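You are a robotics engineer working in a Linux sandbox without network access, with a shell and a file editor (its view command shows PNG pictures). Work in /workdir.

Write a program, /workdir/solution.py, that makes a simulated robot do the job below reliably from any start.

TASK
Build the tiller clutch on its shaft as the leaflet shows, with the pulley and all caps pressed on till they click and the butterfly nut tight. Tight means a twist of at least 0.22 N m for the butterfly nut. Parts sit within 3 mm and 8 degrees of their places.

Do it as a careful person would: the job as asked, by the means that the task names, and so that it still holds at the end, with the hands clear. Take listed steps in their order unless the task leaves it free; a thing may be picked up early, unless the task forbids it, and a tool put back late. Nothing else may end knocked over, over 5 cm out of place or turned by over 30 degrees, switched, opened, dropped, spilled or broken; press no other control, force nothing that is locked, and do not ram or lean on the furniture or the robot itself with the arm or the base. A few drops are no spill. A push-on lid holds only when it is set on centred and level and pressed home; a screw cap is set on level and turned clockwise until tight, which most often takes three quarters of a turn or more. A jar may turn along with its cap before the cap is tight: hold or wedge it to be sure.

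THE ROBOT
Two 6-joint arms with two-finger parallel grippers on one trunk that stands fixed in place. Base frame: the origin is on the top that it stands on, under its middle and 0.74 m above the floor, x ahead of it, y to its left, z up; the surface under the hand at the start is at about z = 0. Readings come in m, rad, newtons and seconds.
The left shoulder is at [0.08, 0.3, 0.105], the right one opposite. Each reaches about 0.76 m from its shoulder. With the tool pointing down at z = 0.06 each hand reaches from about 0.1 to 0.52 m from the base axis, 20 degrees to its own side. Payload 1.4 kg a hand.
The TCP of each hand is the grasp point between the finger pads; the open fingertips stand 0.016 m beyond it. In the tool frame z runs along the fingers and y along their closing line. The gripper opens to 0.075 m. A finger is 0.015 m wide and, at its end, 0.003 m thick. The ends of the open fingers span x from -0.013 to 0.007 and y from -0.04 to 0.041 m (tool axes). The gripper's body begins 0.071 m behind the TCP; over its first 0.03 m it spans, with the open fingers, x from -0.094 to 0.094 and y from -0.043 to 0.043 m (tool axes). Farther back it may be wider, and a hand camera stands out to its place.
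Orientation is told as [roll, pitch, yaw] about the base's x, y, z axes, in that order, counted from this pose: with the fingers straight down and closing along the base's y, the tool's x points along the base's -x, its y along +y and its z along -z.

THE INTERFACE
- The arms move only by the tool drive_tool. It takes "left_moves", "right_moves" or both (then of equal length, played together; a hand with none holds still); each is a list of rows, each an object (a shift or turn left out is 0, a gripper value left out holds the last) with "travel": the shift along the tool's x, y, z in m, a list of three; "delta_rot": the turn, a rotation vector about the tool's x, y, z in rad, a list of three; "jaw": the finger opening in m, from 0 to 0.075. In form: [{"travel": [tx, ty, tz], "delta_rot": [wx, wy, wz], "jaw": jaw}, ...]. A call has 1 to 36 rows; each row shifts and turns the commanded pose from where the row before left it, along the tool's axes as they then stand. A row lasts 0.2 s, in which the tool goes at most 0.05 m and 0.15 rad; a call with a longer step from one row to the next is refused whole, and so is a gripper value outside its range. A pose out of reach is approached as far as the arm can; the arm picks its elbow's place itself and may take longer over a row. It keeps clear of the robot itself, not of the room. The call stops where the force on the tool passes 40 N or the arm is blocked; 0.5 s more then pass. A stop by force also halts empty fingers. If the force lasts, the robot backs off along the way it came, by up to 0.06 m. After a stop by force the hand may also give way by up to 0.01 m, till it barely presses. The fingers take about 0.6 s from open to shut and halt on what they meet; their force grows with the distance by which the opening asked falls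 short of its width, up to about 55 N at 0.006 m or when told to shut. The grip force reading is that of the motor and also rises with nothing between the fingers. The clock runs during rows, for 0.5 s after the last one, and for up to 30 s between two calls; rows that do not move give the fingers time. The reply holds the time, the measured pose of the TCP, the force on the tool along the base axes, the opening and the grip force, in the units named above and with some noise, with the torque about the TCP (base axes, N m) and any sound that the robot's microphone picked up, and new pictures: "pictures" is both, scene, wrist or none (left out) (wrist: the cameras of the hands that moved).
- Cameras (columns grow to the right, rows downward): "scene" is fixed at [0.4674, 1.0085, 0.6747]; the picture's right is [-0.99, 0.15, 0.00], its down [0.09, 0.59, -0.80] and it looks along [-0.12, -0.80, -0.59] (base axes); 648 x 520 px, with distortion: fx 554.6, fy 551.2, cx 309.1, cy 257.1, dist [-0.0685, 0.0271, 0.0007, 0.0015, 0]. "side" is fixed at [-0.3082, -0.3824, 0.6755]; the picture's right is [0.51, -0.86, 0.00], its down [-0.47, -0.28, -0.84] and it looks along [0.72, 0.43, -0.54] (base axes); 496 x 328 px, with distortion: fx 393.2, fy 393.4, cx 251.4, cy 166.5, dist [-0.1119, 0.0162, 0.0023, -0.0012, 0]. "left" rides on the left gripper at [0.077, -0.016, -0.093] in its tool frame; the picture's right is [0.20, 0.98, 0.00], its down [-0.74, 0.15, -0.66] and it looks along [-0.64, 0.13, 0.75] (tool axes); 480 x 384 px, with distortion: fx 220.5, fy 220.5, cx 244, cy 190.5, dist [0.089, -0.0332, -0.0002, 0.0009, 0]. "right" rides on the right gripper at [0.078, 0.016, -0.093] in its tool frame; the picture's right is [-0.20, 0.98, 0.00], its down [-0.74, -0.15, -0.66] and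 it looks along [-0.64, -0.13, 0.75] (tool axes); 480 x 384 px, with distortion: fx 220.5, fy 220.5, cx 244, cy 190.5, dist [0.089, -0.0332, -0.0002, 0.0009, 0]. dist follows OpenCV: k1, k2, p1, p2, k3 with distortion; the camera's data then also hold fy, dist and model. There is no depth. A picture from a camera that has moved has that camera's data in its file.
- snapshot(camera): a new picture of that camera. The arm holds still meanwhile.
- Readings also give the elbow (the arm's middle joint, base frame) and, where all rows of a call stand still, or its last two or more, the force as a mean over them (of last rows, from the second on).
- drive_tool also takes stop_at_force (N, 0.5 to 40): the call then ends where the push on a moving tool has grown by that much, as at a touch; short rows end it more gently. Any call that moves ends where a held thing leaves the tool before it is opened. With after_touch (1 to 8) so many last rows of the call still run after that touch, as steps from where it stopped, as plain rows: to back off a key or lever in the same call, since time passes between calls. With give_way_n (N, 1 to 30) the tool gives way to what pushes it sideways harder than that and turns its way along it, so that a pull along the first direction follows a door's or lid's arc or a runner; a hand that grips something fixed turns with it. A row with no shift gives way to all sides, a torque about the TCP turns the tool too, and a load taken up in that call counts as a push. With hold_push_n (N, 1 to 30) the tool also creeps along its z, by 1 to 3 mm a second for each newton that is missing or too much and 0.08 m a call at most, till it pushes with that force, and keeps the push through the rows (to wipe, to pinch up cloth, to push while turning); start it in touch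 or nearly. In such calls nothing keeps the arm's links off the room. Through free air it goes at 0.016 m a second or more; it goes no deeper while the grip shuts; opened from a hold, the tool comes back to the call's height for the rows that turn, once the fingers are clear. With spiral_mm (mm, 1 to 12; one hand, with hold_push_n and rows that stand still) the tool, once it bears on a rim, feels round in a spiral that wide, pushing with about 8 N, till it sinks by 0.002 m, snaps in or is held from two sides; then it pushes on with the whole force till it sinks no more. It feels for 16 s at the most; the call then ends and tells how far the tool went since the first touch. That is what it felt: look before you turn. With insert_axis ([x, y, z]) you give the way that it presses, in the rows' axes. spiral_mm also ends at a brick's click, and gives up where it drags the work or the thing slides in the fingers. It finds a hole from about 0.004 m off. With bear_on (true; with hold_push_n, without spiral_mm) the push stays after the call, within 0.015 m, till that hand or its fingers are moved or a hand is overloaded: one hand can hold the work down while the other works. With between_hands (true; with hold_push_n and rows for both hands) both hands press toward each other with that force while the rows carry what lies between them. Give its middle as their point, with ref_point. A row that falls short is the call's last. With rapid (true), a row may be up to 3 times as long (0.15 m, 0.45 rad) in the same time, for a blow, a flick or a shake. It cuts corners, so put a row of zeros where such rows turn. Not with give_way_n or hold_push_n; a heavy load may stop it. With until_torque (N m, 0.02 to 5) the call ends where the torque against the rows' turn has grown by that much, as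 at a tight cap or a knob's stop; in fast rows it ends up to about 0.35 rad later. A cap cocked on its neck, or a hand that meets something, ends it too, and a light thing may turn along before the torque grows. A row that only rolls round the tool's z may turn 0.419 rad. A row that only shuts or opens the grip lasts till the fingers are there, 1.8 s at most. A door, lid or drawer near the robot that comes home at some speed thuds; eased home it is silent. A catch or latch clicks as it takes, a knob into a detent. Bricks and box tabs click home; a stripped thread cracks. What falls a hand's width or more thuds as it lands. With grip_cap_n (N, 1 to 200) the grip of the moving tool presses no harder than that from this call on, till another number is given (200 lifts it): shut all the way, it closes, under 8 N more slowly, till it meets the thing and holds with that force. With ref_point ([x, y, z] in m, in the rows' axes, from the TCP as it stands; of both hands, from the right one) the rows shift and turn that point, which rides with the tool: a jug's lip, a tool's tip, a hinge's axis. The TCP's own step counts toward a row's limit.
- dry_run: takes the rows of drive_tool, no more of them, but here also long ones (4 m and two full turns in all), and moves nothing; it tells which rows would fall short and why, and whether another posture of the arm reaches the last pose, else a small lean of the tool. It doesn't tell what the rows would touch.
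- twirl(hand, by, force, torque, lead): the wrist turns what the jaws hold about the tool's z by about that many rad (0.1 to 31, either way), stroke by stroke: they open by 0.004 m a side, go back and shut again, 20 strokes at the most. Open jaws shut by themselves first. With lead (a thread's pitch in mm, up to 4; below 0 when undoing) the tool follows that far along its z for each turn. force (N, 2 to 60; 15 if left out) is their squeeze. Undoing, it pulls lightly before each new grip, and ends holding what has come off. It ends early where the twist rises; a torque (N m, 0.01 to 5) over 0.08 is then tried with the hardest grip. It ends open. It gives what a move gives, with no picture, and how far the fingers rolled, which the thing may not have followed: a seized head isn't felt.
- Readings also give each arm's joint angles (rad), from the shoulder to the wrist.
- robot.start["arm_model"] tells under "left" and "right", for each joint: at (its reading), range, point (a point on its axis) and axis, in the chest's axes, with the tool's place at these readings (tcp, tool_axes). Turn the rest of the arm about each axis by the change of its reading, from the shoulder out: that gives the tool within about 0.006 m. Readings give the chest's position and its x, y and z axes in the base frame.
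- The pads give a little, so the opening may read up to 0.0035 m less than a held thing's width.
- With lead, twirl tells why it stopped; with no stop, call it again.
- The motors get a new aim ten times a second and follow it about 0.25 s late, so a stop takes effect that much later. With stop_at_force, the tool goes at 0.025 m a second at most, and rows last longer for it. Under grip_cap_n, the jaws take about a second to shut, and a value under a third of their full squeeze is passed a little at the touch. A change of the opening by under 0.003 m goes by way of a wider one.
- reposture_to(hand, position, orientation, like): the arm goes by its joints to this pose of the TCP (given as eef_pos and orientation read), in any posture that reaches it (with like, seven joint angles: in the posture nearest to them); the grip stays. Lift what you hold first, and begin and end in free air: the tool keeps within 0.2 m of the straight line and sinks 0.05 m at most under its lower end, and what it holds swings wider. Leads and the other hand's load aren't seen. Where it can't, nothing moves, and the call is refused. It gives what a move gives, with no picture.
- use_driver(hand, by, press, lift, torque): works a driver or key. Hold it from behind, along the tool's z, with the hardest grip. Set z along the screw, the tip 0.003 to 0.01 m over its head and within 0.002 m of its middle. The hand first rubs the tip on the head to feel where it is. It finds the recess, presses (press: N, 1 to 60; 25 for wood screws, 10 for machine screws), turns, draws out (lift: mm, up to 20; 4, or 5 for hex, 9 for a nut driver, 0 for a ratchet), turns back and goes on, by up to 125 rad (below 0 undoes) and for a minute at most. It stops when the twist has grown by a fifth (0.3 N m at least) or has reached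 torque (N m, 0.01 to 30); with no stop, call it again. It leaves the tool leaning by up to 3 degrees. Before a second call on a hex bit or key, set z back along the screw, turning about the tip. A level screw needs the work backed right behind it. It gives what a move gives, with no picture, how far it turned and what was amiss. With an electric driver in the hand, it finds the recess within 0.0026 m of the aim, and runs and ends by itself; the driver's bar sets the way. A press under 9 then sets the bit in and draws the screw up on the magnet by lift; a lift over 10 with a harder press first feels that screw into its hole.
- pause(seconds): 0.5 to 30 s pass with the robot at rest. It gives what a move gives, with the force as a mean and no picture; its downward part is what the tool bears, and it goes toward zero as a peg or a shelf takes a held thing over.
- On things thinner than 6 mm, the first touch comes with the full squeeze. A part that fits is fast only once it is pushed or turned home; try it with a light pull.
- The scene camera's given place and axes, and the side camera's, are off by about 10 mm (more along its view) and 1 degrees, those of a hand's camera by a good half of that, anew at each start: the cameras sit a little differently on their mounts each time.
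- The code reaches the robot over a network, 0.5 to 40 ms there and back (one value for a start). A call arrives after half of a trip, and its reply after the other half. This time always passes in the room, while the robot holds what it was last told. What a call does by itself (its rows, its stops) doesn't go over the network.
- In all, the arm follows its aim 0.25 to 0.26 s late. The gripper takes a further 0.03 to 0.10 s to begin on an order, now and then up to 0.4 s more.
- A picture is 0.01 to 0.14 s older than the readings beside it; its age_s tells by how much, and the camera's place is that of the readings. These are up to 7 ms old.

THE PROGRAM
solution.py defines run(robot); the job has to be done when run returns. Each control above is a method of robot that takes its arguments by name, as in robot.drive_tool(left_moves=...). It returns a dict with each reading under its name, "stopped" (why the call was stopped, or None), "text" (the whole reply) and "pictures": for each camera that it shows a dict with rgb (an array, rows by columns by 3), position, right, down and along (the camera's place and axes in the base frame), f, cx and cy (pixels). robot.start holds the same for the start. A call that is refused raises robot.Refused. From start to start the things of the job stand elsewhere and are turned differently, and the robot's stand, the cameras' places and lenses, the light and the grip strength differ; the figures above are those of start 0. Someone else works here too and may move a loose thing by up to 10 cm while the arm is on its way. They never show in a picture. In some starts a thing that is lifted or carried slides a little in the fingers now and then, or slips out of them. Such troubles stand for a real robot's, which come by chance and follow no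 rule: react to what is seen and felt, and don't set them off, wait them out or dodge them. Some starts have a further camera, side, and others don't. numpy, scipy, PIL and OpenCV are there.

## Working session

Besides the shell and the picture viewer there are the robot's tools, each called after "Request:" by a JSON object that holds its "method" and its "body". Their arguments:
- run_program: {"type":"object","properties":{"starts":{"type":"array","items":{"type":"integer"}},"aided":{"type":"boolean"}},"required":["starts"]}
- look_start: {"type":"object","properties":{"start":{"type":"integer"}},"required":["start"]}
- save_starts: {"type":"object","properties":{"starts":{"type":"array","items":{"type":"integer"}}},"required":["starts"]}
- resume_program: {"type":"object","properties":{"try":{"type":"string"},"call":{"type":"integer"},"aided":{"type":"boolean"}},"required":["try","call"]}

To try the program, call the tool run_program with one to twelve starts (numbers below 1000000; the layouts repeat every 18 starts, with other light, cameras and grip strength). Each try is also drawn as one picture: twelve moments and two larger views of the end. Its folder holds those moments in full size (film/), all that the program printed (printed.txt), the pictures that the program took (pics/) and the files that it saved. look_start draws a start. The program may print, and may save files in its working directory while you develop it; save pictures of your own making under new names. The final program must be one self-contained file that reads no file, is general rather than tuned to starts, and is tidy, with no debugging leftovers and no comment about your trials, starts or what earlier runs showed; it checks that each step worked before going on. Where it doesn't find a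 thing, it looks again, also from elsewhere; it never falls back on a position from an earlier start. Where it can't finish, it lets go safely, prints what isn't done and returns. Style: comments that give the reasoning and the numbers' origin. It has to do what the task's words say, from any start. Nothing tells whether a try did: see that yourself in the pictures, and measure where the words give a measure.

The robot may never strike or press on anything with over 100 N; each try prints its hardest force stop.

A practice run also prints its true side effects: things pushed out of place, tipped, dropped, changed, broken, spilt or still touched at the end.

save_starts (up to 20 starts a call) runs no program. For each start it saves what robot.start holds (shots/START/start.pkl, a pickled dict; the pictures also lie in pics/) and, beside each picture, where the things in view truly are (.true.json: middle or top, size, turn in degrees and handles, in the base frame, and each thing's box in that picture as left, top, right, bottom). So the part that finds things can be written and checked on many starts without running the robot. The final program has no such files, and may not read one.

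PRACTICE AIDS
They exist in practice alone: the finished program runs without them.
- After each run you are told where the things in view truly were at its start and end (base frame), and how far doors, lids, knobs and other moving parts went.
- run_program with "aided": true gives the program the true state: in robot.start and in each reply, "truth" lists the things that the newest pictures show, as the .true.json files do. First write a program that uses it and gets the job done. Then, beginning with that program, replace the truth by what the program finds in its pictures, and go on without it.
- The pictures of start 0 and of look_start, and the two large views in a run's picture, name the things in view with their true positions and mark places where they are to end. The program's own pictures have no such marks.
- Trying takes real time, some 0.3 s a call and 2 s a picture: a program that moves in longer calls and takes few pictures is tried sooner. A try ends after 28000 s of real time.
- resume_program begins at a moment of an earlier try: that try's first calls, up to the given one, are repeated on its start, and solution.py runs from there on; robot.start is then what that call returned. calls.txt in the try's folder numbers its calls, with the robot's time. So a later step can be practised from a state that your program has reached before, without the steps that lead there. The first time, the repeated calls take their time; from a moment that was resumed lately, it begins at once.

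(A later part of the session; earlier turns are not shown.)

```bash
cd /workdir && cat src/80_planning.py src/85_handling.py src/87_nut.py src/90_run.py
```

```text
# --------------------------------------------------------------------------------------------
# Choosing grips. The farther out, the more the hand has to be tipped to reach; a part keeps that
# tip in the fingers, so the grip has to suit both the place where it lies and its seat.
# --------------------------------------------------------------------------------------------

# The hand comes down on a part from this high, and opens this much wider than the part.
APPROACH = 0.045
SPARE = 0.016
# A grip that makes the part be put down and taken anew counts as this much strain.
DETOUR = 6.0


def strain(arm, tools, solids, opening, rise):
    """How awkward tool poses and the way straight up from them are; infinite where impossible."""
    flat_tools = tools.reshape(-1, 4, 4)
    q = arm.solve(shift(z=rise * np.array([[0], [0.4], [1]])) @ flat_tools)
    room = np.minimum(leeway(q), np.nan_to_num(q[..., 2] - STRAIGHT_ELBOW) / 2).min(0)
    able = room > 0.025
    q = q[:, able]
    gap = gaps(arm, q, solids, opening, enough=0.015, alone=True)
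    gap = gap.reshape(3, -1, gap.shape[1]).min(0)
    centres, radii = balls_at(arm, q[0], opening)
    body = np.minimum(gap, centres[..., Z] - radii)[:, :FINGER_BALLS].min(1) + 3 * MM
    fingers = gap[:, FINGER_BALLS:].min(1)
    closeness = 5 * MM / np.maximum(body, 1e-6) + 7 * MM / np.maximum(fingers, 1e-6)
    lean = np.pi - lean_of(flat_tools[able])
    cost = np.full(len(flat_tools), np.inf)
    cost[able] = np.where(closeness < 8, closeness, np.inf) + 0.08 / room[able] + 0.1 * abs(q[0, :, 5]) + 2 * lean**2
    return cost.reshape(tools.shape[:-2])


def table_strain(bench, arm, thing, hold, tools):
    return strain(arm, tools, bench.solids([thing], close=True), hold.opening(SPARE), APPROACH)


def seat_strain(bench, arm, thing, step, grasps):
    """The strain at each free seat with each grasp."""
    # The fingertips are meant to end next to the part below, so the last 5 mm aren't looked at.
    tools = (shift(z=5 * MM) @ bench.free_seats(step))[:, None] @ grasps
    opening = step.kind.holds[0].opening(SPARE / 2)
    return strain(arm, tools, bench.solids([thing], close=True), opening, step.rise + HOVER - 5 * MM)


Plan = namedtuple("Plan", "strain thing arm hold grasp")


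def choose_grasp(bench, step, whim=0.0):
    """The easiest way to take a part for a step. With some whim, a way that failed isn't chosen again."""
    things, turns = bench.loose(step.kind), turn(Z, step.kind.alike)[:, None]
    plans = []
    for arm in bench.arms:
        seating = seat_strain(bench, arm, things[0], step, step.kind.holds[0].grasps).min(0)
        for hold, onward in zip(step.kind.holds, (np.minimum(seating, DETOUR), DETOUR)):
            for thing in things:
                cost = table_strain(bench, arm, thing, hold, thing.pose @ turns @ hold.grasps) + onward
                cost += whim * bench.random.uniform(size=cost.shape)
                plans.append(Plan(cost.min(), thing, arm, hold, (turns @ hold.grasps).reshape(-1, 4, 4)[cost.argmin()]))
    return min(plans, key=lambda plan: plan.strain)


def choose_spot(bench, arm, thing, hold, step):
    """A pose on the table for a held part, from where it is easy to take it on to its seat."""
    spots = flat(*combinations(np.arange(0.14, 0.55, 0.04), np.arange(-0.6, 0.61, 0.04)))
    others = bench.solids([thing], close=True)
    room = np.min([distance_to(solid, spots[:, :3, 3] + [0, 0, 5 * MM]) for solid in others], 0)
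    reach = np.sort([abs(apart(spots, foot) - 0.36) for foot in FEET.values()], 0)
    rank = reach[0] + 0.5 * reach[1] - 4 * np.minimum(room, 0.11) + 9 * ~bench.on_table(spots[:, :3, 3], 0.1)
    spots = spots[np.argsort(rank)[:20], None] @ turn(Z, ROUND[::2]) @ shift(-thing.kind.middle[X, 3])
    final, onward = thing.kind.holds[0], []
    for taker in bench.arms:
        seating = np.minimum(seat_strain(bench, taker, thing, step, final.grasps).min(0), 50)
        good = np.argsort(seating)[:3]
        onward.append((table_strain(bench, taker, thing, final, spots[:, :, None] @ final.grasps[good]) + seating[good]).min(-1))
    onward = np.minimum(np.min(onward, 0), 100)
    if len(thing.kind.alike) > 2:
        onward = onward.min(1, keepdims=True)
    cost = table_strain(bench, arm, thing, hold, spots @ inverse(thing.grip)) + onward
    return cost.min(), spots[np.unravel_index(cost.argmin(), cost.shape)]
# --------------------------------------------------------------------------------------------
# Handling the parts.
# --------------------------------------------------------------------------------------------

# Where to aim a part that catches on its pin, in turn. Play and chamfers forgive about 0.8 mm.
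NUDGES = np.r_[np.zeros((2, 2)), circle(1.3)[::6], circle(2.6)[::3]] * MM


class Errand:
    """One arm's work on one part."""

    def __init__(self, bench, step, thing, arm, hold):
        self.bench, self.step, self.thing, self.arm, self.hold = bench, step, thing, arm, hold
        self.kind = thing.kind

    def tool_for(self, pose, height=0.0):
        """The tool's pose that has the held part so high over a pose."""
        return shift(z=height) @ pose @ inverse(self.thing.grip)

    def miss(self, pose):
        """How far the held part's middle is from where it would be at a pose."""
        return ((self.arm.tool @ self.thing.grip - pose) @ self.kind.middle)[:3, 3]

    def confirm(self):
        """A last look before reaching down, as someone may have moved the part."""
        bench, thing = self.bench, self.thing
        view, before = self.arm.look(), thing.middle
        bench.notice(view)
        if thing not in bench.loose(self.kind):
            raise Setback(f"the {self.kind.name} is no longer there")
        seen = refit(view, self.kind, thing.pose, 0.018)
        note("confirm", view, self.kind.shape, thing.pose, Fit(seen.pose, 0, 0, seen.merit, 0))  #D
        if seen.merit < 0.55:
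            bench.forget(thing)
            raise Setback(f"the {self.kind.name} doesn't show where it was")
        thing.move_to(seen.pose)
        if apart(thing.middle, before) > 0.008 or length(between(before, thing.middle)[3:]) > 10 * DEG:
            raise Setback(f"the {self.kind.name} lies differently than it seemed")

    def take(self, grasp):
        """Picks the part up, with the tool at the pose grasp in the part's frame."""
        arm, thing = self.arm, self.thing
        self.bench.make_way_for(arm)
        self.bench.travel(arm, arm.solve(shift(z=APPROACH) @ thing.pose @ grasp))
        self.confirm()
        tool = thing.pose @ grasp
        arm.jaw = self.hold.opening(SPARE)
        arm.settle(shift(z=0.02) @ tool)
        arm.slide(tool, 0.2)
        arm.set_jaw(0, grip_cap_n=200)
        note("closed", (between(tool, arm.tool)[:3] / MM).round(1), arm.opening)  #D
        # The fingers centre what they close on.
        thing.grip = shift(y=-between(arm.tool, tool)[Y]) @ inverse(arm.tool) @ thing.pose
        arm.slide(shift(z=APPROACH) @ tool)
        self.check_grip()

    def holds(self):
        """The pads give, so the opening reads up to 3.5 mm under the part's width."""
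        return abs(self.arm.opening + 1.2 * MM - self.hold.width) < 2.8 * MM

    def check_grip(self):
        """Looks how the part sits in the fingers. Gives the picture."""
        arm, thing = self.arm, self.thing
        if not self.holds():
            raise Setback(f"the {self.kind.name} isn't in the fingers as it should be")
        view, guess = arm.look(), arm.tool @ thing.grip
        level = self.kind.middle @ turn(Z, yaw_of(inverse(thing.grip)))
        fit = view.fit(self.kind.outline, guess, spread([3 * MM, 0.5 * MM, 1 * MM], [0.01, 0.04, 0.02], level), (4, 3, 2, 2))
        note("grip", view, self.kind.outline, guess, fit)  #D
        thing.pose, thing.grip = fit.pose, inverse(arm.tool) @ fit.pose
        return view

    def let_go(self, pose, rise):
        self.arm.bear()
        self.arm.set_jaw(self.hold.opening(SPARE / 2))
        self.thing.pose, self.thing.grip = pose, None
        self.arm.slide(shift(z=rise) @ self.arm.tool)

    def put_down(self):
        """Sets the part on a free spot of the table, to be taken anew."""
        cost, spot = choose_spot(self.bench, self.arm, self.thing, self.hold, self.step)
        if not np.isfinite(cost):
            raise Setback(f"there is no place to put the {self.kind.name} down")
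        self.bench.travel(self.arm, self.arm.solve(self.tool_for(spot, APPROACH)), self.thing)
        self.arm.slide(self.tool_for(spot, 0.012))
        self.arm.slide(self.tool_for(spot, -2 * MM), 0.2, free=False)
        self.thing.merit = 0
        self.let_go(spot, APPROACH)

    def feed(self, seat, aside):
        """Lowers the part in short steps, so that it never presses hard, as far as it goes."""
        while True:
            goal = max(self.miss(seat)[Z] - 0.01, -2 * MM)
            self.arm.slide(shift(*aside) @ self.tool_for(seat, goal), 0.15, free=False)
            if not self.holds():
                raise Setback(f"the {self.kind.name} has left the fingers")
            if not 0.5 * MM < self.miss(seat)[Z] < goal + 4 * MM or goal <= -2 * MM:
                return self.miss(seat)[Z]

    def press(self, clicks):
        """Presses harder and harder till the count of clicks is reached; they take about 12 N."""
        for push in (10, 16, 22):
            if self.bench.link.clicks < clicks:
                self.arm.bear(push)
        self.arm.bear()
        return self.bench.link.clicks >= clicks

    def install(self, seat):
        """Brings the held part over its seat and down onto it, and lets go."""
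        bench, arm, thing, step = self.bench, self.arm, self.thing, self.step
        clicks, over = bench.link.clicks + 1, step.rise + HOVER
        bench.travel(arm, arm.solve(self.tool_for(seat, over + 5 * MM)), thing)
        arm.slide(self.tool_for(seat, over), 0.2)
        seat = bench.base_in(self.check_grip()) @ inverse(bench.base) @ seat
        arm.settle(self.tool_for(seat, step.rise + 4 * MM))
        trim = np.zeros(2)
        for nudge in NUDGES:
            height = self.feed(seat, nudge + trim)
            note("fed", (self.miss(seat) / MM).round(1), arm.force)  #D
            trim = np.clip(trim + 0.7 * (nudge - self.miss(seat)[:2]), -3 * MM, 3 * MM)
            if height < step.slack and (not step.clicks or self.press(clicks)):
                break
            arm.slide(self.tool_for(seat, min(height, step.rise) + 8 * MM), 0.3, free=False)
        else:
            raise Setback(f"the {self.kind.name} doesn't go on")
        note("seated", (self.miss(seat) / MM).round(1))  #D
        thing.fitted = True
        self.let_go(seat, over - self.miss(seat)[Z])

    def height_seen(self):
        """Looks how high over its seat the fitted part is, and how it is turned."""
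        view, thing = self.arm.look(), self.thing
        seat = self.bench.base_in(view) @ inverse(self.bench.base) @ thing.pose
        heights = shift(z=np.arange(-3, 12) * MM)
        fits = []
        for yaw in np.arange(0, np.pi, 10 * DEG) if self.kind is NUT else [0]:
            poses = seat @ turn(Z, yaw) @ heights
            guess = poses[view.scan(self.kind.outline, poses).argmax()]
            fits.append(view.fit(self.kind.outline, guess, spread([0.4 * MM, 0.4 * MM, 2 * MM], [0.01, 0.01, 0.05]), (2, 2)))
        fit = max(fits, key=lambda fit: fit.score)
        note("verify", view, self.kind.outline, seat, fit)  #D
        thing.pose = thing.pose @ turn(Z, yaw_of(inverse(seat) @ fit.pose))
        return (fit.pose - seat)[Z, 3]

    def recover(self):
        """After a setback: gets the hand clear, and the part back on the table or off the list."""
        arm, thing = self.arm, self.thing
        arm.bear()
        clear = SHAFT_TOP * MM + HOVER if apart(arm.tool, self.bench.base) < 0.07 else APPROACH
        rise = clear - (arm.tool @ (FINGERTIPS if thing.grip is None else thing.grip))[Z, 3]
        if rise > 0:
            arm.slide(shift(z=rise) @ arm.tool, free=False)
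        if thing.grip is not None:
            thing.pose = arm.tool @ thing.grip
            if arm.opening > 1.5 * MM:
                self.put_down()
            else:
                self.bench.forget(thing)
# --------------------------------------------------------------------------------------------
# The butterfly nut. Over the shaft the hand can't always point straight down, so it swings
# round the shaft as it is, stroke by stroke. Closing fingers turn the nut to a grip on its hub
# or on its wing tips, however it stands.
# --------------------------------------------------------------------------------------------

# The wings span 39 mm.
CLEAR_OF_WINGS = 0.054
THREAD_PITCH = 1.5 * MM
# The nut runs with 0.04 N m. Readings err by up to 0.1 N m, hence the margin over 0.22 N m.
SEATED, TIGHT = 0.15, 0.38
STROKE_ROWS = 25
HUB = Hold(18, 3)


def choose_stroke(bench, nut):
    """The arm and tool poses of the longest clockwise stroke round the nut, half a turn at most."""
    headings = -np.arange(2 * STROKE_ROWS) * np.pi / STROKE_ROWS
    tools = (nut.pose @ turn(Z, headings))[:, None] @ HUB.grasps
    strokes = (np.arange(len(headings))[:, None] + np.arange(STROKE_ROWS + 1)) % len(headings)
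    options = []
    for arm in bench.arms:
        cost = np.maximum.accumulate(strain(arm, tools, bench.solids([nut], close=True), CLEAR_OF_WINGS, 0.02)[strokes], 1)
        merit = np.arange(STROKE_ROWS + 1)[:, None] - cost
        first, rows, grasp = np.unravel_index(merit.argmax(), merit.shape)
        options.append((merit.max(), arm, tools[strokes[first, : rows + 1], grasp]))
    return max(options, key=lambda option: option[0])[1:]


def tighten(bench, nut, step):
    arm, stroke = choose_stroke(bench, nut)
    errand = Errand(bench, step, nut, arm, HUB)
    middle = len(stroke) // 2
    over = shift(z=step.rise + HOVER) @ stroke[middle]
    bench.make_way_for(arm)
    bench.travel(arm, arm.solve(over))
    height = max(errand.height_seen(), 0)
    arm.jaw = CLEAR_OF_WINGS
    arm.slide(shift(z=height) @ stroke[middle])
    squeeze, torque = 20, SEATED
    for _ in range(40):
        path = arm.solve(shift(z=height) @ stroke)
        arm.follow(path[length(path - arm.q).argmin() :: -1])
        arm.set_jaw(0, grip_cap_n=squeeze)
        stopped = arm.drive((path + arm.bias + arm.give(path, 3))[1:], until_torque=torque)
        note("stroke", len(stroke), arm.opening, arm.force, arm.torque, stopped[:60])  #D
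        arm.bear()
        arm.set_jaw(CLEAR_OF_WINGS)
        height = max(height - THREAD_PITCH * len(stroke) / STROKE_ROWS / 2, 0)
        if "torque" in stopped:
            if torque == TIGHT:
                break
            squeeze, torque = 200, TIGHT
    else:
        raise Setback("the butterfly nut doesn't come tight")
    at = length(path - arm.q).argmin()
    arm.follow(path[np.linspace(at, middle, abs(at - middle) + 1).astype(int)])
    arm.jaw = WIDEST
    arm.slide(over)
    if errand.height_seen() > 3 * MM:
        raise Setback("the butterfly nut has jammed short of its seat")
# --------------------------------------------------------------------------------------------
# The job.
# --------------------------------------------------------------------------------------------


def fit_part(bench, step):
    """Gets one part of a step onto its seat, with a fresh start after each setback."""
    for attempt in range(8):
        bench.search({step.kind: 1}, 25)
        if not bench.loose(step.kind):
            raise Setback(f"no {step.kind.name} is to be seen")
        cost, thing, arm, hold, grasp = choose_grasp(bench, step, 0.3 * attempt)
        note("plan", step.kind.name, arm.side, round(cost, 1), round(np.pi - lean_of(grasp), 1), thing.pose[:2, 3].round(3))  #D
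        if not np.isfinite(cost):
            raise Setback(f"the {step.kind.name} is out of reach")
        errand = Errand(bench, step, thing, arm, hold)
        try:
            errand.take(grasp)
            costs = seat_strain(bench, arm, thing, step, inverse(thing.grip))
            if hold is not step.kind.holds[0] or costs.min() > DETOUR + 2 * attempt:
                errand.put_down()
            else:
                errand.install(bench.free_seats(step)[costs.argmin()])
                errand.height_seen()
        except Setback as setback:
            print(setback)
            errand.recover()
        if thing.fitted:
            return thing
    raise Setback(f"the {step.kind.name} didn't go on in eight attempts")


def run(robot):
    bench = Bench(robot)
    bench.get_bearings()
    bench.search({step.kind: len(step.seats) for step in STEPS}, 20)
    for step in STEPS:
        for _ in step.seats:
            thing = fit_part(bench, step)
        if step.kind is NUT:
            tighten(bench, thing, step)
    for arm in bench.arms:
        bench.park(arm)
```

```bash
cd /workdir && cat src/30_views.py src/50_finding.py src/55_spotting.py
```

```text
# --------------------------------------------------------------------------------------------
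# Pictures: fitting shapes to them.
# --------------------------------------------------------------------------------------------

# From RGB to brightness, blue against red, and green against purple.
OPPONENT = np.float32([[0.3, 0.5, 0.2], [-0.7, 0.0, 0.7], [-0.35, 0.7, -0.35]])

Fit = namedtuple("Fit", "pose spread information score count")


def sample(image, pixels, method=cv2.INTER_LINEAR):
    pixels = np.float32(pixels)
    return cv2.remap(image, pixels[..., 0], pixels[..., 1], method, borderMode=cv2.BORDER_REPLICATE)


def contrast(change, kind):
    """How strongly a change of colour, going outward over an edge, is of the kind expected."""
    size = length(change)
    choices = [size, np.where(change[..., 1] > 0, size, 0), -change[..., 0], change[..., 0]]
    return np.choose(kind.astype(int), choices)


class View:
    """A picture with its lens, the camera's pose in the room, and where the hand doesn't hide it."""

    def __init__(self, picture, pose=None):
        self.rgb = np.asarray(picture["rgb"], np.uint8)
        self.focal = np.array([picture["f"], picture.get("fy", picture["f"])])
        self.centre = np.array([picture["cx"], picture["cy"]])
        self.bend = np.array(picture.get("dist", np.zeros(5)), float)
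        if pose is None:
            pose = shift(*picture["position"])
            axes = np.transpose([picture["right"], picture["down"], picture["along"]])
            pose[:3, :3] = Rotation.from_matrix(axes).as_matrix()
        self.pose = pose
        self.colours = cv2.GaussianBlur(np.float32(self.rgb), (0, 0), 0.6) @ OPPONENT.T
        self.clear = np.zeros(self.rgb.shape[:2], np.uint8)
        self.clear[3:-3, 3:-3] = 1

    def pixels(self, pose, points):
        """Where points that are given in the frame pose show in the picture."""
        local = carry(inverse(self.pose) @ pose, points)
        depth = np.maximum(local[..., Z], 1e-4)
        x, y = local[..., X] / depth, local[..., Y] / depth
        # The lens polynomial only holds inside the picture (r2 < 2), so it is frozen beyond.
        r2 = np.minimum(x * x + y * y, 2.5)
        k1, k2, p1, p2, k3 = self.bend
        gain = 1 + r2 * (k1 + r2 * (k2 + r2 * k3)) + 2 * (p1 * y + p2 * x) * (r2 < 2.5)
        return np.stack([x * gain + p2 * r2, y * gain + p1 * r2], -1) * self.focal + self.centre

    def on_level(self, pixels, z):
        """The points of the room at height z that show at these pixels; NaN above the horizon."""
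        lens = np.r_[np.c_[np.diag(self.focal), self.centre], [[0, 0, 1]]]
        rays = cv2.undistortPoints(np.reshape(pixels, (-1, 1, 2)).astype(float), lens, self.bend)[:, 0]
        rays = np.c_[rays, np.ones(len(rays))] @ self.pose[:3, :3].T
        fall = np.where(rays[:, Z] < -0.05, rays[:, Z], np.nan)
        return self.pose[:3, 3] + rays * ((z - self.pose[Z, 3]) / fall)[:, None]

    def shows(self, pixels):
        seen = sample(self.clear, np.reshape(pixels, (-1, pixels.shape[-2], 2)), cv2.INTER_NEAREST)
        return seen.reshape(pixels.shape[:-1]) > 0

    def edges(self, shape, pose):
        """A shape's edges as seen from here, in metres."""
        return shape((inverse(pose) @ self.pose)[:3, 3] / MM) * [MM, MM, MM, 1, 1, 1, 1]

    def trace(self, pose, edges):
        """The pixels of edges and the outward normals there."""
        at = self.pixels(pose, edges[:, :3])
        way = unit(self.pixels(pose, edges[:, :3] + 1e-4 * edges[:, 3:6]) - at)
        return at, way[..., ::-1] * [-1, 1]

    def scan(self, shape, poses, blur=1.2):
        """A rough score for each of many poses that differ too little to show other edges."""
        edges = self.edges(shape, poses[len(poses) // 2])
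        at, normal = self.trace(poses, edges[:: len(edges) // 100 + 1])
        soft = cv2.GaussianBlur(self.colours, (0, 0), blur)
        change = sample(soft, at + blur * normal) - sample(soft, at - blur * normal)
        strength = contrast(change, edges[:: len(edges) // 100 + 1, 6])
        seen = self.shows(at)
        return (seen * strength / (abs(strength) + 15)).sum(1) / np.maximum(seen.sum(1), 0.6 * seen.shape[1])

    def match(self, at, normal, kind, reach):
        """For each edge point: how many pixels outward the picture's edge lies, and its weight."""
        steps = np.arange(-reach - 1, reach + 1.01, 0.5)
        across = at[:, None] + steps[:, None] * normal[:, None]
        beside = 0.7 * normal[:, None, ::-1] * [1, -1]
        profile = sum(sample(self.colours, across + side * beside, cv2.INTER_CUBIC) for side in (-1, 1)) / 2
        strength = contrast(profile[:, 2:] - profile[:, :-2], kind[:, None])
        before, here, after = strength[:, :-2], strength[:, 1:-1], strength[:, 2:]
        nearness = np.exp(-((steps[2:-2] / reach) ** 2))
        merit = np.where((here >= before) & (here > after) & (here > 3), np.minimum(here, 40), 0) * nearness
        best = np.arange(len(at)), merit.argmax(1)
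        before, here, after = before[best], here[best], after[best]
        offset = steps[2:-2][best[1]] + 0.25 * (before - after) / np.minimum(before - 2 * here + after, -1e-6)
        found = merit[best] > 0
        return np.where(found, offset, 0), np.where(found, here**2 / (here**2 + 64), 0)

    def fit(self, shape, guess, doubt, reaches=(5, 3, 2, 2), first=None):
        """Fits a shape's pose to the picture, given a guess with the covariance doubt.

        The score is the share of the shape's visible edges that the picture bears out.
        """
        prior = np.linalg.inv(doubt + 1e-12 * np.eye(6))
        pose = guess if first is None else first
        for reach in reaches:
            edges = self.edges(shape, pose)
            at, normal = self.trace(pose, edges)
            seen = self.shows(at) if len(at) else np.zeros(0, bool)
            if seen.sum() < 8:
                return Fit(guess, doubt, np.zeros((6, 6)), 0.0, 0)
            edges, at, normal = edges[seen], at[seen], normal[seen]
            offset, weight = self.match(at, normal, edges[:, 6], reach)
            moved = self.pixels(pose @ shift(*(1e-6 * np.eye(3))), edges[:, :3])
            gain = ((moved - at) * normal).sum(-1).T / 1e-6
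            gain = np.c_[gain, np.cross(edges[:, :3], gain)]
            pull, step = prior @ between(guess, pose), np.zeros(6)
            for tolerance in reach * np.array([1, 0.5, 0.3, 0.25]):
                trust = weight / (1 + ((offset - gain @ step) / tolerance) ** 2)
                information = (gain.T * trust) @ gain / EDGE_NOISE**2
                step = np.linalg.solve(information + prior, gain.T @ (trust * offset) / EDGE_NOISE**2 - pull)
            pose = pose @ motion(step)
        score = np.mean(weight * np.exp(-(((offset - gain @ step) / 0.9) ** 2)))
        return Fit(pose, np.linalg.inv(information + prior), information, score, len(at))


# Edges are found to 0.25 px, but neighbours err alike, so each one counts for less.
EDGE_NOISE = 0.7
# --------------------------------------------------------------------------------------------
# Finding things on the table.
# --------------------------------------------------------------------------------------------


def tints(view):
    """Log brightness, warmth (red over blue) and redness (red over green), against the table's.

    The table is the bluest large area of any picture, and its hue is even through shadows, so
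    it takes out each camera's exposure and colour cast.
    """
    red, green, blue = np.moveaxis(np.log(cv2.GaussianBlur(np.float32(view.rgb), (0, 0), 0.7) + 8), 2, 0)
    tint = np.dstack([(red + green) / 2, red - blue, red - green])
    some = cv2.blur(tint, (7, 7))[::4, ::4][view.clear[::4, ::4] > 0]
    some = some[some[:, 0] >= min(np.log(55), some[:, 0].max())]
    return tint - np.median(some[some[:, 1] < np.percentile(some[:, 1], 3) + 0.12], 0)


def base_guesses(view):
    """The likeliest places of the base: a grey plate with table round it and a white label."""
    cell = 4 * MM
    x, y = np.meshgrid(np.arange(0, 0.9, cell), np.arange(-0.7, 0.7, cell), indexing="ij")
    pixels = view.pixels(np.eye(4), np.dstack([x, y, 0 * x + 8 * MM]))
    bright, warm, _ = np.moveaxis(sample(tints(view), pixels), 2, 0)
    seen = view.shows(pixels)
    table = seen & (warm < 0.1) & (bright > -0.7)
    grey = seen & (warm > 0.1) & (warm < 0.6) & (bright > -0.9) & (bright < 0.2)
    white = seen & (warm > 0.1) & (bright > 0.15)
    steps = np.arange(-32, 33) * cell / MM
    yaws = np.arange(0, 360, 7.5) * DEG
    scores = []
    for yaw in yaws:
        ahead = steps[:, None] * np.cos(yaw) + steps * np.sin(yaw)
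        aside = steps * np.cos(yaw) - steps[:, None] * np.sin(yaw)
        beyond = np.maximum(abs(ahead) - 70, abs(aside) - 75)
        label = (abs(ahead + 61) < 8) & (abs(aside) < 42)
        zones = ((table, abs(beyond - 10) < 7), (grey, (abs(beyond + 11) < 9) & ~label), (white, label))
        shares = [cv2.filter2D(np.float32(mask), -1, np.float32(zone) / zone.sum()) for mask, zone in zones]
        scores.append(shares[0] * shares[1] * (0.3 + shares[2]))
    scores = np.array(scores)
    for _ in range(2):
        k, i, j = np.unravel_index(scores.argmax(), scores.shape)
        if scores[k, i, j] > 0.05:
            yield flat(x[i, j], y[i, j], yaws[k])
        scores[:, np.hypot(x - x[i, j], y - y[i, j]) < 0.08] = 0


def seek_base(view, guess, doubt, shape=base_shape):
    """Fits the base where the guess may be some centimetres and degrees off."""
    poses = guess @ flat(*combinations(*[np.arange(-42, 43, 3) * MM] * 2, np.arange(-9, 10, 3) * DEG))
    first = poses[view.scan(shape, poses, 2.5).argmax()]
    return view.fit(shape, guess, doubt, (8, 8, 6, 4, 3, 2, 2), first)


def find_base(view, aim):
    """The best fit of the base in a view, or None. The plate looks much alike from all four sides."""
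    guesses = [guess @ turn(Z, quarter * np.pi / 2) for guess in base_guesses(view) for quarter in range(4)]
    doubts = [spread(0.012, aim, inverse(guess) @ view.pose) + spread([0.03, 0.03, 0], [0, 0, 0.2]) for guess in guesses]
    fits = [seek_base(view, guess, doubt) for guess, doubt in zip(guesses, doubts)]
    return max((fit for fit in fits if fit.count > 250), key=lambda fit: fit.score, default=None)


def find_leaflet(views, base):
    """The leaflet stands somewhere behind the base, facing it. Gives its pose and a score."""
    plain = [copy(view) for view in views]
    for view in plain:
        # Its print has many straight lines, so it is sought in a picture of paper and not paper.
        bright, warm, _ = np.moveaxis(tints(view), 2, 0)
        paper = np.float32(warm > 0.1) * np.clip(bright + 0.3, 0, 1) * 30
        view.colours = cv2.morphologyEx(paper, cv2.MORPH_CLOSE, np.ones((7, 7)))[..., None] * np.float32([1, 0, 0])
    grid = combinations(np.arange(0.23, 0.37, 0.01), np.arange(-0.3, 0.301, 0.01), np.arange(-111, -68, 3) * DEG)
    poses = base @ flat(*grid)
    for blur, step in ((4.0, 3 * MM), (2.0, 1 * MM), (1.2, 0.0)):
        scores = sum(view.scan(leaflet_shape, poses, blur) for view in plain)
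        best = poses[scores.argmax()]
        poses = best @ flat(*combinations(*np.outer([1, 1, 3], np.arange(-5, 6) * step)))
    return best, scores.max()
# Farther from a hand's camera than this, a pin cap is under 8 pixels wide.
SIGHT = 0.4
# The table as a map, as far as the arms reach.
CELL = 0.005
CELLS = np.dstack(np.meshgrid(np.arange(-0.2, 0.9, CELL), np.arange(-0.95, 0.95, CELL), 0, indexing="ij"))


def cells_from(point):
    return length(CELLS[..., :2] - point[:2])


def not_table(tint):
    """Shiny sides mirror the table's blue, but the drum's are darker than any shadow."""
    return (tint[..., 1] > 0.1) | (tint[..., 0] < -1.0)


def bare_cells(view, tint):
    """The cells that a picture shows to be empty for 15 mm around."""
    bare = cv2.erode(~not_table(tint) * view.clear, np.ones((3, 3)))
    bare = sample(bare, view.pixels(np.eye(4), CELLS), cv2.INTER_NEAREST)
    bare[length(CELLS - view.pose[:3, 3]) > 2.5 * MM * view.focal[0]] = 0
    return cv2.erode(bare, np.ones((7, 7))) > 0


def patches(view, tint):
    """The outline and hue of each patch that isn't table, and of each coloured patch among them."""
    for mask in (not_table(tint), tint[..., 1] > 0.6):
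        mask = cv2.morphologyEx(mask * view.clear, cv2.MORPH_CLOSE, np.ones((3, 3)))
        count, labels, sizes, _ = cv2.connectedComponentsWithStats(mask)
        for label in range(1, count):
            if 15 < sizes[label, cv2.CC_STAT_AREA] < mask.size / 5:
                patch = labels == label
                _, warm, red = np.percentile(tint[patch], 70, axis=0)
                hue = RED if red > 0.55 and red > 0.6 * warm else YELLOW if warm > 0.65 else GREY
                yield cv2.convexHull(np.float32(np.argwhere(patch)[:, ::-1]))[:, 0], hue


def rests_of(kind):
    """The poses that a part may have on the table, but for its place."""
    return turn(Z, np.arange(0, 2 * np.pi / len(kind.alike), 15 * DEG))


def refit(view, kind, guess, reach):
    """A resting part as the picture shows it, up to reach (m) from the guess.

    Its merit is 1 for the usual score, with all edges in sight or at least 150 points of them.
    """
    step = 1.2 * length((guess - view.pose)[:3, 3]) / view.focal[0]
    steps = np.arange(-(reach // step), reach / step) * step
    poses = shift(*combinations(steps, steps)) @ guess
    doubt = spread([0.02, 0.02, 0], [0, 0, 0.15], inverse(guess) @ shift(*(guess @ kind.middle)[:3, 3]))
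    fit = view.fit(kind.shape, guess, doubt, (3, 2, 2), poses[view.scan(kind.shape, poses).argmax()])
    shown = min(1, fit.count / min(len(view.edges(kind.shape, fit.pose)), 150))
    return Thing(kind, fit.pose, fit.score * shown / kind.par)


def recognise(view, outline, hue, rests):
    """The part that explains a patch best, out of kinds with their resting poses; or None."""
    centre = (outline.min(0) + outline.max(0)) / 2
    guesses = []
    for kind in (kind for kind in rests if kind.hue == hue):
        for rest in rests[kind]:
            middle = (rest @ kind.middle)[:3, 3]
            pose = shift(*(view.on_level(centre, middle[Z])[0] - middle)) @ rest
            own = cv2.convexHull(np.float32(view.pixels(pose, view.edges(kind.shape, pose)[:, :3])))[:, 0]
            miss = centre - (own.min(0) + own.max(0)) / 2
            shared = cv2.intersectConvexConvex(own + miss, outline)[0]
            pose = shift(*(view.on_level(centre + miss, middle[Z])[0] - middle)) @ rest
            size = np.ptp(own, axis=0).max() * length((pose - view.pose)[:3, 3]) / view.focal[0]
            guesses.append((shared / (cv2.contourArea(own) + cv2.contourArea(outline) - shared), kind, pose, size))
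    guesses = sorted((guess for guess in guesses if guess[0] > 0.35 and guess[3] < 0.3), key=lambda guess: -guess[0])
    return best_of(refit(view, kind, pose, 3 * MM + size / 6) for _, kind, pose, size in guesses[:6])


def best_of(things):
    return max(things, key=lambda thing: thing.merit, default=None)


def washers_on(view, board):
    return [best_of(refit(view, kind, peg, 5 * MM) for kind in (THRUST_WASHER, TOP_WASHER)) for peg in board.pose @ PEGS]
```

```bash
cd /workdir && cat src/20_shapes.py src/25_parts.py; cat dev/full.py dev/build.py dev/ed.py dev/tr.sh dev/nv.py
```

```text
# --------------------------------------------------------------------------------------------
# Shapes. A shape is a function that tells which edges are seen from an eye, all in mm in the
# thing's own frame. An edge is a row: a point, the direction of the edge (the thing lies to
# its left as seen from the eye) and the kind of contrast to expect across it.
# --------------------------------------------------------------------------------------------

ANY, WARMER, BRIGHTER, DARKER = range(4)


def circle(radius, x=0.0, y=0.0):
    return arc(radius, 0, 360, 36, x, y)[:-1]


def arc(radius, first, last, pieces, x=0.0, y=0.0):
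    angle = np.linspace(first, last, pieces + 1) * DEG
    return np.c_[x + radius * np.cos(angle), y + radius * np.sin(angle)]


def rectangle(half_x, half_y, x=0.0):
    return np.array([[1, 1], [-1, 1], [-1, -1], [1, -1]]) * [half_x, half_y] + [x, 0.0]


def strokes(starts, ends, kind, gap=1.5):
    """Edge points spread evenly over some straight lines, about gap apart."""
    starts, ends = np.reshape(starts, (-1, 3)), np.reshape(ends, (-1, 3))
    marks = np.r_[0, np.cumsum(length(ends - starts))]
    count = int(np.ceil(marks[-1] / gap))
    along = (np.arange(count) + 0.5) * marks[-1] / max(count, 1)
    line = np.searchsorted(marks, along) - 1
    way = unit(ends - starts)[line]
    return np.c_[starts[line] + way * (along - marks[line])[:, None], way, np.full(count, kind)]


def loop(outline, z, kind, gap=1.5):
    """All of a level, counter-clockwise outline."""
    corners = np.c_[outline, np.full(len(outline), z)]
    return strokes(corners, np.roll(corners, -1, 0), kind, gap)


def facing(eye, edges):
    """Which points of a loop lie on walls that are turned toward the eye."""
    toward = eye - edges[:, :3]
    return toward[:, X] * edges[:, 4] - toward[:, Y] * edges[:, 3] > 0


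def from_side(eye, edges):
    """A level loop as it runs for an eye that may be under it."""
    edges[eye[Z] < edges[:, Z], 3:6] *= -1
    return edges


def prism(eye, outline, low, high, kind, chamfer=0.0, gap=1.5):
    """The silhouette of an upright prism whose upper edge may be chamfered."""
    foot, head = loop(outline, low, kind, gap), loop(outline, high - chamfer, kind, gap)
    foot = foot[facing(eye, foot) == (eye[Z] > low)]
    head = head[facing(eye, head) != (eye[Z] > high)]
    # Where the chamfer is turned away from the eye, its upper edge is the one that shows.
    slope = np.c_[head[:, 4], -head[:, 3], np.ones(len(head))]
    hidden = ((eye - head[:, :3]) * slope).sum(1) < 0
    head[hidden, :3] += chamfer * slope[hidden] * [-1, -1, 1]
    corners = np.c_[outline, np.full(len(outline), low)]
    front = facing(eye, np.c_[corners, np.roll(corners, -1, 0) - corners])
    rising, falling = corners[~front & np.roll(front, 1)], corners[front & ~np.roll(front, 1)]
    up = [0, 0, high - chamfer - low]
    flanks = strokes(np.r_[rising, falling + up], np.r_[rising + up, falling], kind, gap)
    return np.r_[from_side(eye, foot), from_side(eye, head), flanks]


def bore(eye, outline, low, high, kind=DARKER, gap=1.2):
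    """The mouth of a hole, at the end that the eye sees."""
    return from_side(eye, loop(outline, high if eye[Z] > high else low, kind, gap))


def unhidden(eye, edges, posts):
    """The edges that are not behind any upright cylinder (x, y, radius, low, high)."""
    posts, points = np.array(posts, float), edges[:, None, :3]
    ray = eye - points + 1e-9
    ends = np.clip([(posts[:, 3] + 0.3 - points[..., Z]) / ray[..., Z], (posts[:, 4] - 0.3 - points[..., Z]) / ray[..., Z]], 0, 1)
    to_axis = posts[:, :2] - points[..., :2]
    nearest = (to_axis * ray[..., :2]).sum(-1) / np.square(ray[..., :2]).sum(-1)
    nearest = np.clip(nearest, ends.min(0), ends.max(0))
    inside = length(to_axis - nearest[..., None] * ray[..., :2]) < posts[:, 2] - 0.3
    return edges[~(inside & (ends[0] != ends[1])).any(1)]
# --------------------------------------------------------------------------------------------
# The clutch. All sizes are in mm, measured by fitting these shapes to close pictures.
# --------------------------------------------------------------------------------------------

# The base's frame lies on the table under the shaft, with the label toward -x.
ROTOR_TOP, COLLAR_TOP, SHANK_TOP, SHAFT_TOP = 44.6, 65.0, 96.6, 123.0
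PIVOT_TOP, GUIDE_TOP, PIN_CIRCLE = 63.4, 54.7, 33.0
SHOE_ANGLES = (95, 215, 335)
# A shoe's frame lies at the centre of its arc; its holes are 35 degrees to either side.
PIVOT_HOLE, GUIDE_HOLE = arc(PIN_CIRCLE, -35, 35, 1)
PIVOT_PINS = arc(PIN_CIRCLE, 60, 300, 2)
GUIDE_PINS = arc(PIN_CIRCLE, 130, 370, 2)
SHAFT = [(0, 0, 9.8, ROTOR_TOP, COLLAR_TOP), (0, 0, 5.8, COLLAR_TOP, SHANK_TOP), (0, 0, 4.75, SHANK_TOP, SHAFT_TOP)]
PINS = [(x, y, 3.2, ROTOR_TOP, PIVOT_TOP) for x, y in PIVOT_PINS] + [(x, y, 2.25, ROTOR_TOP, GUIDE_TOP) for x, y in GUIDE_PINS]
BASE_POSTS = [(0, 0, 30, 10, 39.6), (0, 0, 42.3, 39.6, ROTOR_TOP)] + SHAFT + PINS
SHOE_OUTLINE = np.r_[arc(41.1, -52, -30, 3), arc(43.9, -30, 48, 12), arc(41.1, 48, 52, 1), arc(23, 52, -52, 10)]


def base_shape(eye, posts=()):
    """The base with its rotor and shaft; posts stand for the things that hide some of it."""
    far = loop(rectangle(69.85, 75.03), 8.3, WARMER, 4)
    # The plate's near sides show two edges close together, and the fit needs to know of both.
    near = np.r_[loop(rectangle(69.26, 74.12), 0, DARKER, 7), loop(rectangle(68.6, 73.5), 7.5, BRIGHTER, 7)]
    outward = np.c_[near[:, 4], -near[:, 3], near[:, 5]]
    edges = [far[~facing(eye, far)], near[facing(eye - 0.2 * eye[Z] * outward, near)]]
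    edges.append(loop(rectangle(6.3, 42.1, -60.9), 10.3, BRIGHTER, 2.8))
    edges.append(prism(eye, circle(42.3), 39.6, ROTOR_TOP, ANY, gap=3.5))
    for x, y, radius, low, high in SHAFT + PINS:
        post = prism(eye, circle(radius, x, y), low + 1, high, DARKER if high == GUIDE_TOP else ANY, 0.5, 2)
        edges.append(post[post[:, Z] > low + 1.1])
    return unhidden(eye, np.concatenate(edges), BASE_POSTS + list(posts))


def shoe_shape(eye):
    holes = [bore(eye, circle(radius, *at), 0, 13, gap=0.6) for radius, at in ((3.6, PIVOT_HOLE), (2.8, GUIDE_HOLE))]
    return np.concatenate([prism(eye, SHOE_OUTLINE, 0, 13, ANY), *holes])


def pin_cap_shape(eye):
    return prism(eye, circle(6.9), 0, 9.65, WARMER, 1.35, 1)


def thread_cap_shape(eye):
    return prism(eye, circle(7.4), 0, 13.8, WARMER, 2.8, 1)


def sleeve_shape(eye):
    return np.r_[prism(eye, circle(9.85), 0.5, 27.3, WARMER), bore(eye, circle(6.4), 0.5, 27.3)]


def thrust_washer_shape(eye):
    return np.r_[prism(eye, circle(16.75), 0, 2.9, ANY), bore(eye, circle(6.4), 0, 2.9, ANY)]


def top_washer_shape(eye):
    return np.r_[prism(eye, circle(13.8), 0, 2.9, ANY), bore(eye, circle(5.4), 0, 2.9, ANY)]


def board_shape(eye):
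    return prism(eye, rectangle(55, 28), 0, 10, WARMER, gap=3)


def pulley_shape(eye):
    edges = [loop(circle(28.05), 17.8, WARMER), prism(eye, circle(28.05), 0, 2.5, ANY, gap=4), bore(eye, circle(15.15), 0, 17.8)]
    return unhidden(eye, np.concatenate(edges), [(0, 0, 28, 15.3, 17.8), (0, 0, 19, 2.5, 15.3)])


def drum_shape(eye):
    edges = [prism(eye, circle(48.5), 0, 27, ANY, 2.7, 2.5), loop(circle(15.1), 48.8, BRIGHTER, 2), bore(eye, circle(10.2), 0, 48.8)]
    return unhidden(eye, np.concatenate(edges), [(0, 0, 15.1, 27, 48.8)])


def nut_shape(eye):
    """The nut's sides mirror the table, so only its top ring and the ridges of its wings count."""
    ridge = np.array([[7.4, -2, 12.7], [10.3, -2, 20.9], [16.9, -2, 21.8], [16.9, 2, 21.8], [10.3, 2, 20.9], [7.4, 2, 12.7]])
    edges = [loop(circle(8.57), 12, WARMER, 1.2), bore(eye, circle(5.23), 0, 12.15, ANY)]
    for side in (1, -1):
        wing = strokes(ridge[:-1] * [side, side, 1], ridge[1:] * [side, side, 1], WARMER, 0.8)
        edges.append(wing[(wing[:, Z] > 19.5) | (side * eye[X] < 0.3 * eye[Z])])
    return unhidden(eye, np.concatenate(edges), [(x, 0, 2.5, 4, 17) for x in (-17, -13, 13, 17)])


# Of a finger, in mm in the tool's frame: x, the distance from its inner face, and z.
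FINGER_EDGES = np.array([
    [[5.72, 3.04, 15.0], [5.75, 7.31, -8.9]],
    [[6.04, 7.52, -11.0], [5.82, 24.42, -50.8]],
    [[-42.87, 1.72, -24.9], [-7.04, -0.24, 15.0]],
    [[6.03, 0.2, 16.0], [6.03, 2.8, 16.0]],
])
# Its cross sections from the tip to the root: z, the x of its back, and its thickness.
FINGER_SECTIONS = np.array([[16, -6.3, 3], [-10, -29.5, 7.4], [-28, -46, 15], [-42, -66, 21], [-52, -94, 26]])
FINGER_FRONT = 5.8


def finger_shape(opening, eye):
    ends = FINGER_EDGES + [0, opening / MM / 2, 0]
    mirrored = ends * [1, -1, 1]
    return strokes(np.r_[ends[:, 1], mirrored[:, 0]], np.r_[ends[:, 0], mirrored[:, 1]], DARKER, 1.2)


def finger_corners(opening, z=FINGER_SECTIONS[:, 0]):
    """The corners of both fingers' cross sections at these z, in metres: finger, section, corner."""
    back, thick = (np.interp(-np.asarray(z), -FINGER_SECTIONS[:, 0], FINGER_SECTIONS[:, i]) for i in (1, 2))
    half = opening / MM / 2
    corners = [np.broadcast_arrays(x, y, z) for x in (FINGER_FRONT, back) for y in (half, half + thick)]
    finger = np.transpose(corners, (2, 0, 1)) * MM
    return np.array([finger, finger * [1, -1, 1]])


# The leaflet's frame lies under its middle with y toward its back; the sheet leans that way.
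SHEET = shift(0, -0.095, 0.003) @ turn(X, 62 * DEG)
SHEET_HEIGHT = 297


def leaflet_shape(eye):
    edges = loop(rectangle(210, SHEET_HEIGHT / 2) + [0, SHEET_HEIGHT / 2], 0, BRIGHTER, 7)
    return np.c_[carry(SHEET, edges[:, :3] * MM) / MM, edges[:, 3:6] @ SHEET[:3, :3].T, edges[:, 6]]
from harness import *
NAMES={'shoe':'clutch shoe','drum':'clutch drum','pulley':'belt pulley'}
S=dict(rec=None,kind=None,b=None); IM=[]; NOTES=[]
def near_truth():
    b,rec=S['b'],S['rec']; a=S.get('arm'); T=[t for t in rec.log[-1].get('truth',[]) if t['name']==NAMES.get(S['kind'],S['kind'])]
    if not T or not a: return ''
    p=[x for x in b.arms if x.side==a][0].tool[:3,3]; t=min(T,key=lambda t:length(t['centre']-p)); return f"T{np.round(np.array(t['centre'])*1000).astype(int)} y{t['yaw']:.0f} t{t.get('tilt')}"
def note(tag,*a):
    if tag=='plan': S['kind'],S['arm']=a[:2]
    if a and isinstance(a[0],View):
        v,sh,g,f=a; im=crop(v,[(sh,f.pose)],150,1.0 if tag=='base' else 1.7,text=f"{S['rec'].n} {tag} {f.score:.2f}"); IM.append(im); NOTES.append((S['rec'].n,tag,S['kind'],g,f.pose,f.score,im,v.pose,v.arm.tool,v.arm.side,np.packbits(v.clear)))
        a=(np.round(between(g,f.pose)*K6,1),round(f.score,2))
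    print(' ' if tag!='plan' else '',S['rec'].n,tag,*a,near_truth() if tag not in('base','plan') else '',file=S['f'],flush=True)
def say(*a): print(S['rec'].n,'!',*a,file=S['f'],flush=True); (a[0]!='search' and a[0]!='leaflet') and print(S['rec'].n,*a)
prog.note=note; prog.print=say
def ck(b,name):
    n=S['rec'].n; pickle.dump(b,open(f'ck{n}.pkl','wb')); print('== ck',n,name,round(max(r.get('clock',0) for r in S['rec'].log[-3:])),file=S['f'],flush=True)
def job(b,upto=None):
    for step in STEPS:
        while sum(t.fitted and t.kind is step.kind for t in b.things)<len(step.seats): ck(b,step.kind.name); fit_part(b,step)
        if step.kind is NUT and not getattr(b,'tight',0): ck(b,'tighten'); S['kind']=NUT.name; S['arm']='left'; tighten(b,[t for t in b.things if t.fitted and t.kind is NUT][0],step); b.tight=1
        if step.kind is upto: return
    ck(b,'done')
    for a in b.arms: b.park(a)
    print('DONE clicks',b.link.clicks)
def main(resume=None,body=job):
    def run(robot):
        rec=S['rec']=Rec(robot); S['f']=open('trace.txt','w'); NOTES.clear()
        try:
            if resume: b=S['b']=restore(rec,*resume)
            else:
                b=S['b']=Bench(rec); b.get_bearings(); ck(b,'bearings'); b.search({s.kind:len(s.seats) for s in STEPS},20)
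            body(b)
        except Setback as e: say('GAVE UP',e)
        except Exception: say(traceback.format_exc()[-600:])
        pickle.dump(rec.log,open('log.pkl','wb')); pickle.dump(NOTES,open('notes.pkl','wb'))
    return run
import glob,sys
def build(out='/workdir/dev/prog.py'):
    s='\n\n\n'.join(open(f).read().strip('\n') for f in sorted(glob.glob('/workdir/src/*.py')))+'\n'
    open(out,'w').write(s); return s
if __name__=='__main__': build(*sys.argv[1:])
import glob
def F(f): return glob.glob('/workdir/src/'+f+'*')[0]
def sub(f,a,b,n=1):
    s=open(F(f)).read(); assert a in s,(f,a); open(F(f),'w').write(s.replace(a,b) if n==0 else s.replace(a,b,n))
def span(f,a,z,b):
    """replace from a up to (not including) z; z=None: to the end"""
    s=open(F(f)).read(); i=s.index(a); j=s.index(z,i+1) if z else len(s); open(F(f),'w').write(s[:i]+b+s[j:])
#!/bin/bash
# tr.sh run_start lo hi [exclude-regex]
sed 's/  */ /g; s/\[ /[/g; s/^ //; s/ \]/]/g' /workdir/runs/$1/trace.txt | awk -v lo=$2 -v hi=$3 '($1!="==" && $1>=lo && $1<=hi) || ($1=="==" && $3>=lo && $3<=hi)' | grep -v -E "${4:-seated| base }" | cut -c1-120
from dv import *
# usage: nv.py run_start tag lo hi
N=[]
for d in sys.argv[1].split(','):
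    for f in sorted(glob.glob(f'/workdir/runs/{d}/notes.pkl')): N+=pickle.load(open(f,'rb'))
tag=sys.argv[2] if len(sys.argv)>2 else 'all'; lo,hi=(int(sys.argv[3]),int(sys.argv[4])) if len(sys.argv)>4 else (0,1e9)
ims=[n[6] for n in N if (tag=='all' or n[1] in tag) and lo<=n[0]<=hi]; grid(ims[:60],min(10,len(ims)))
```

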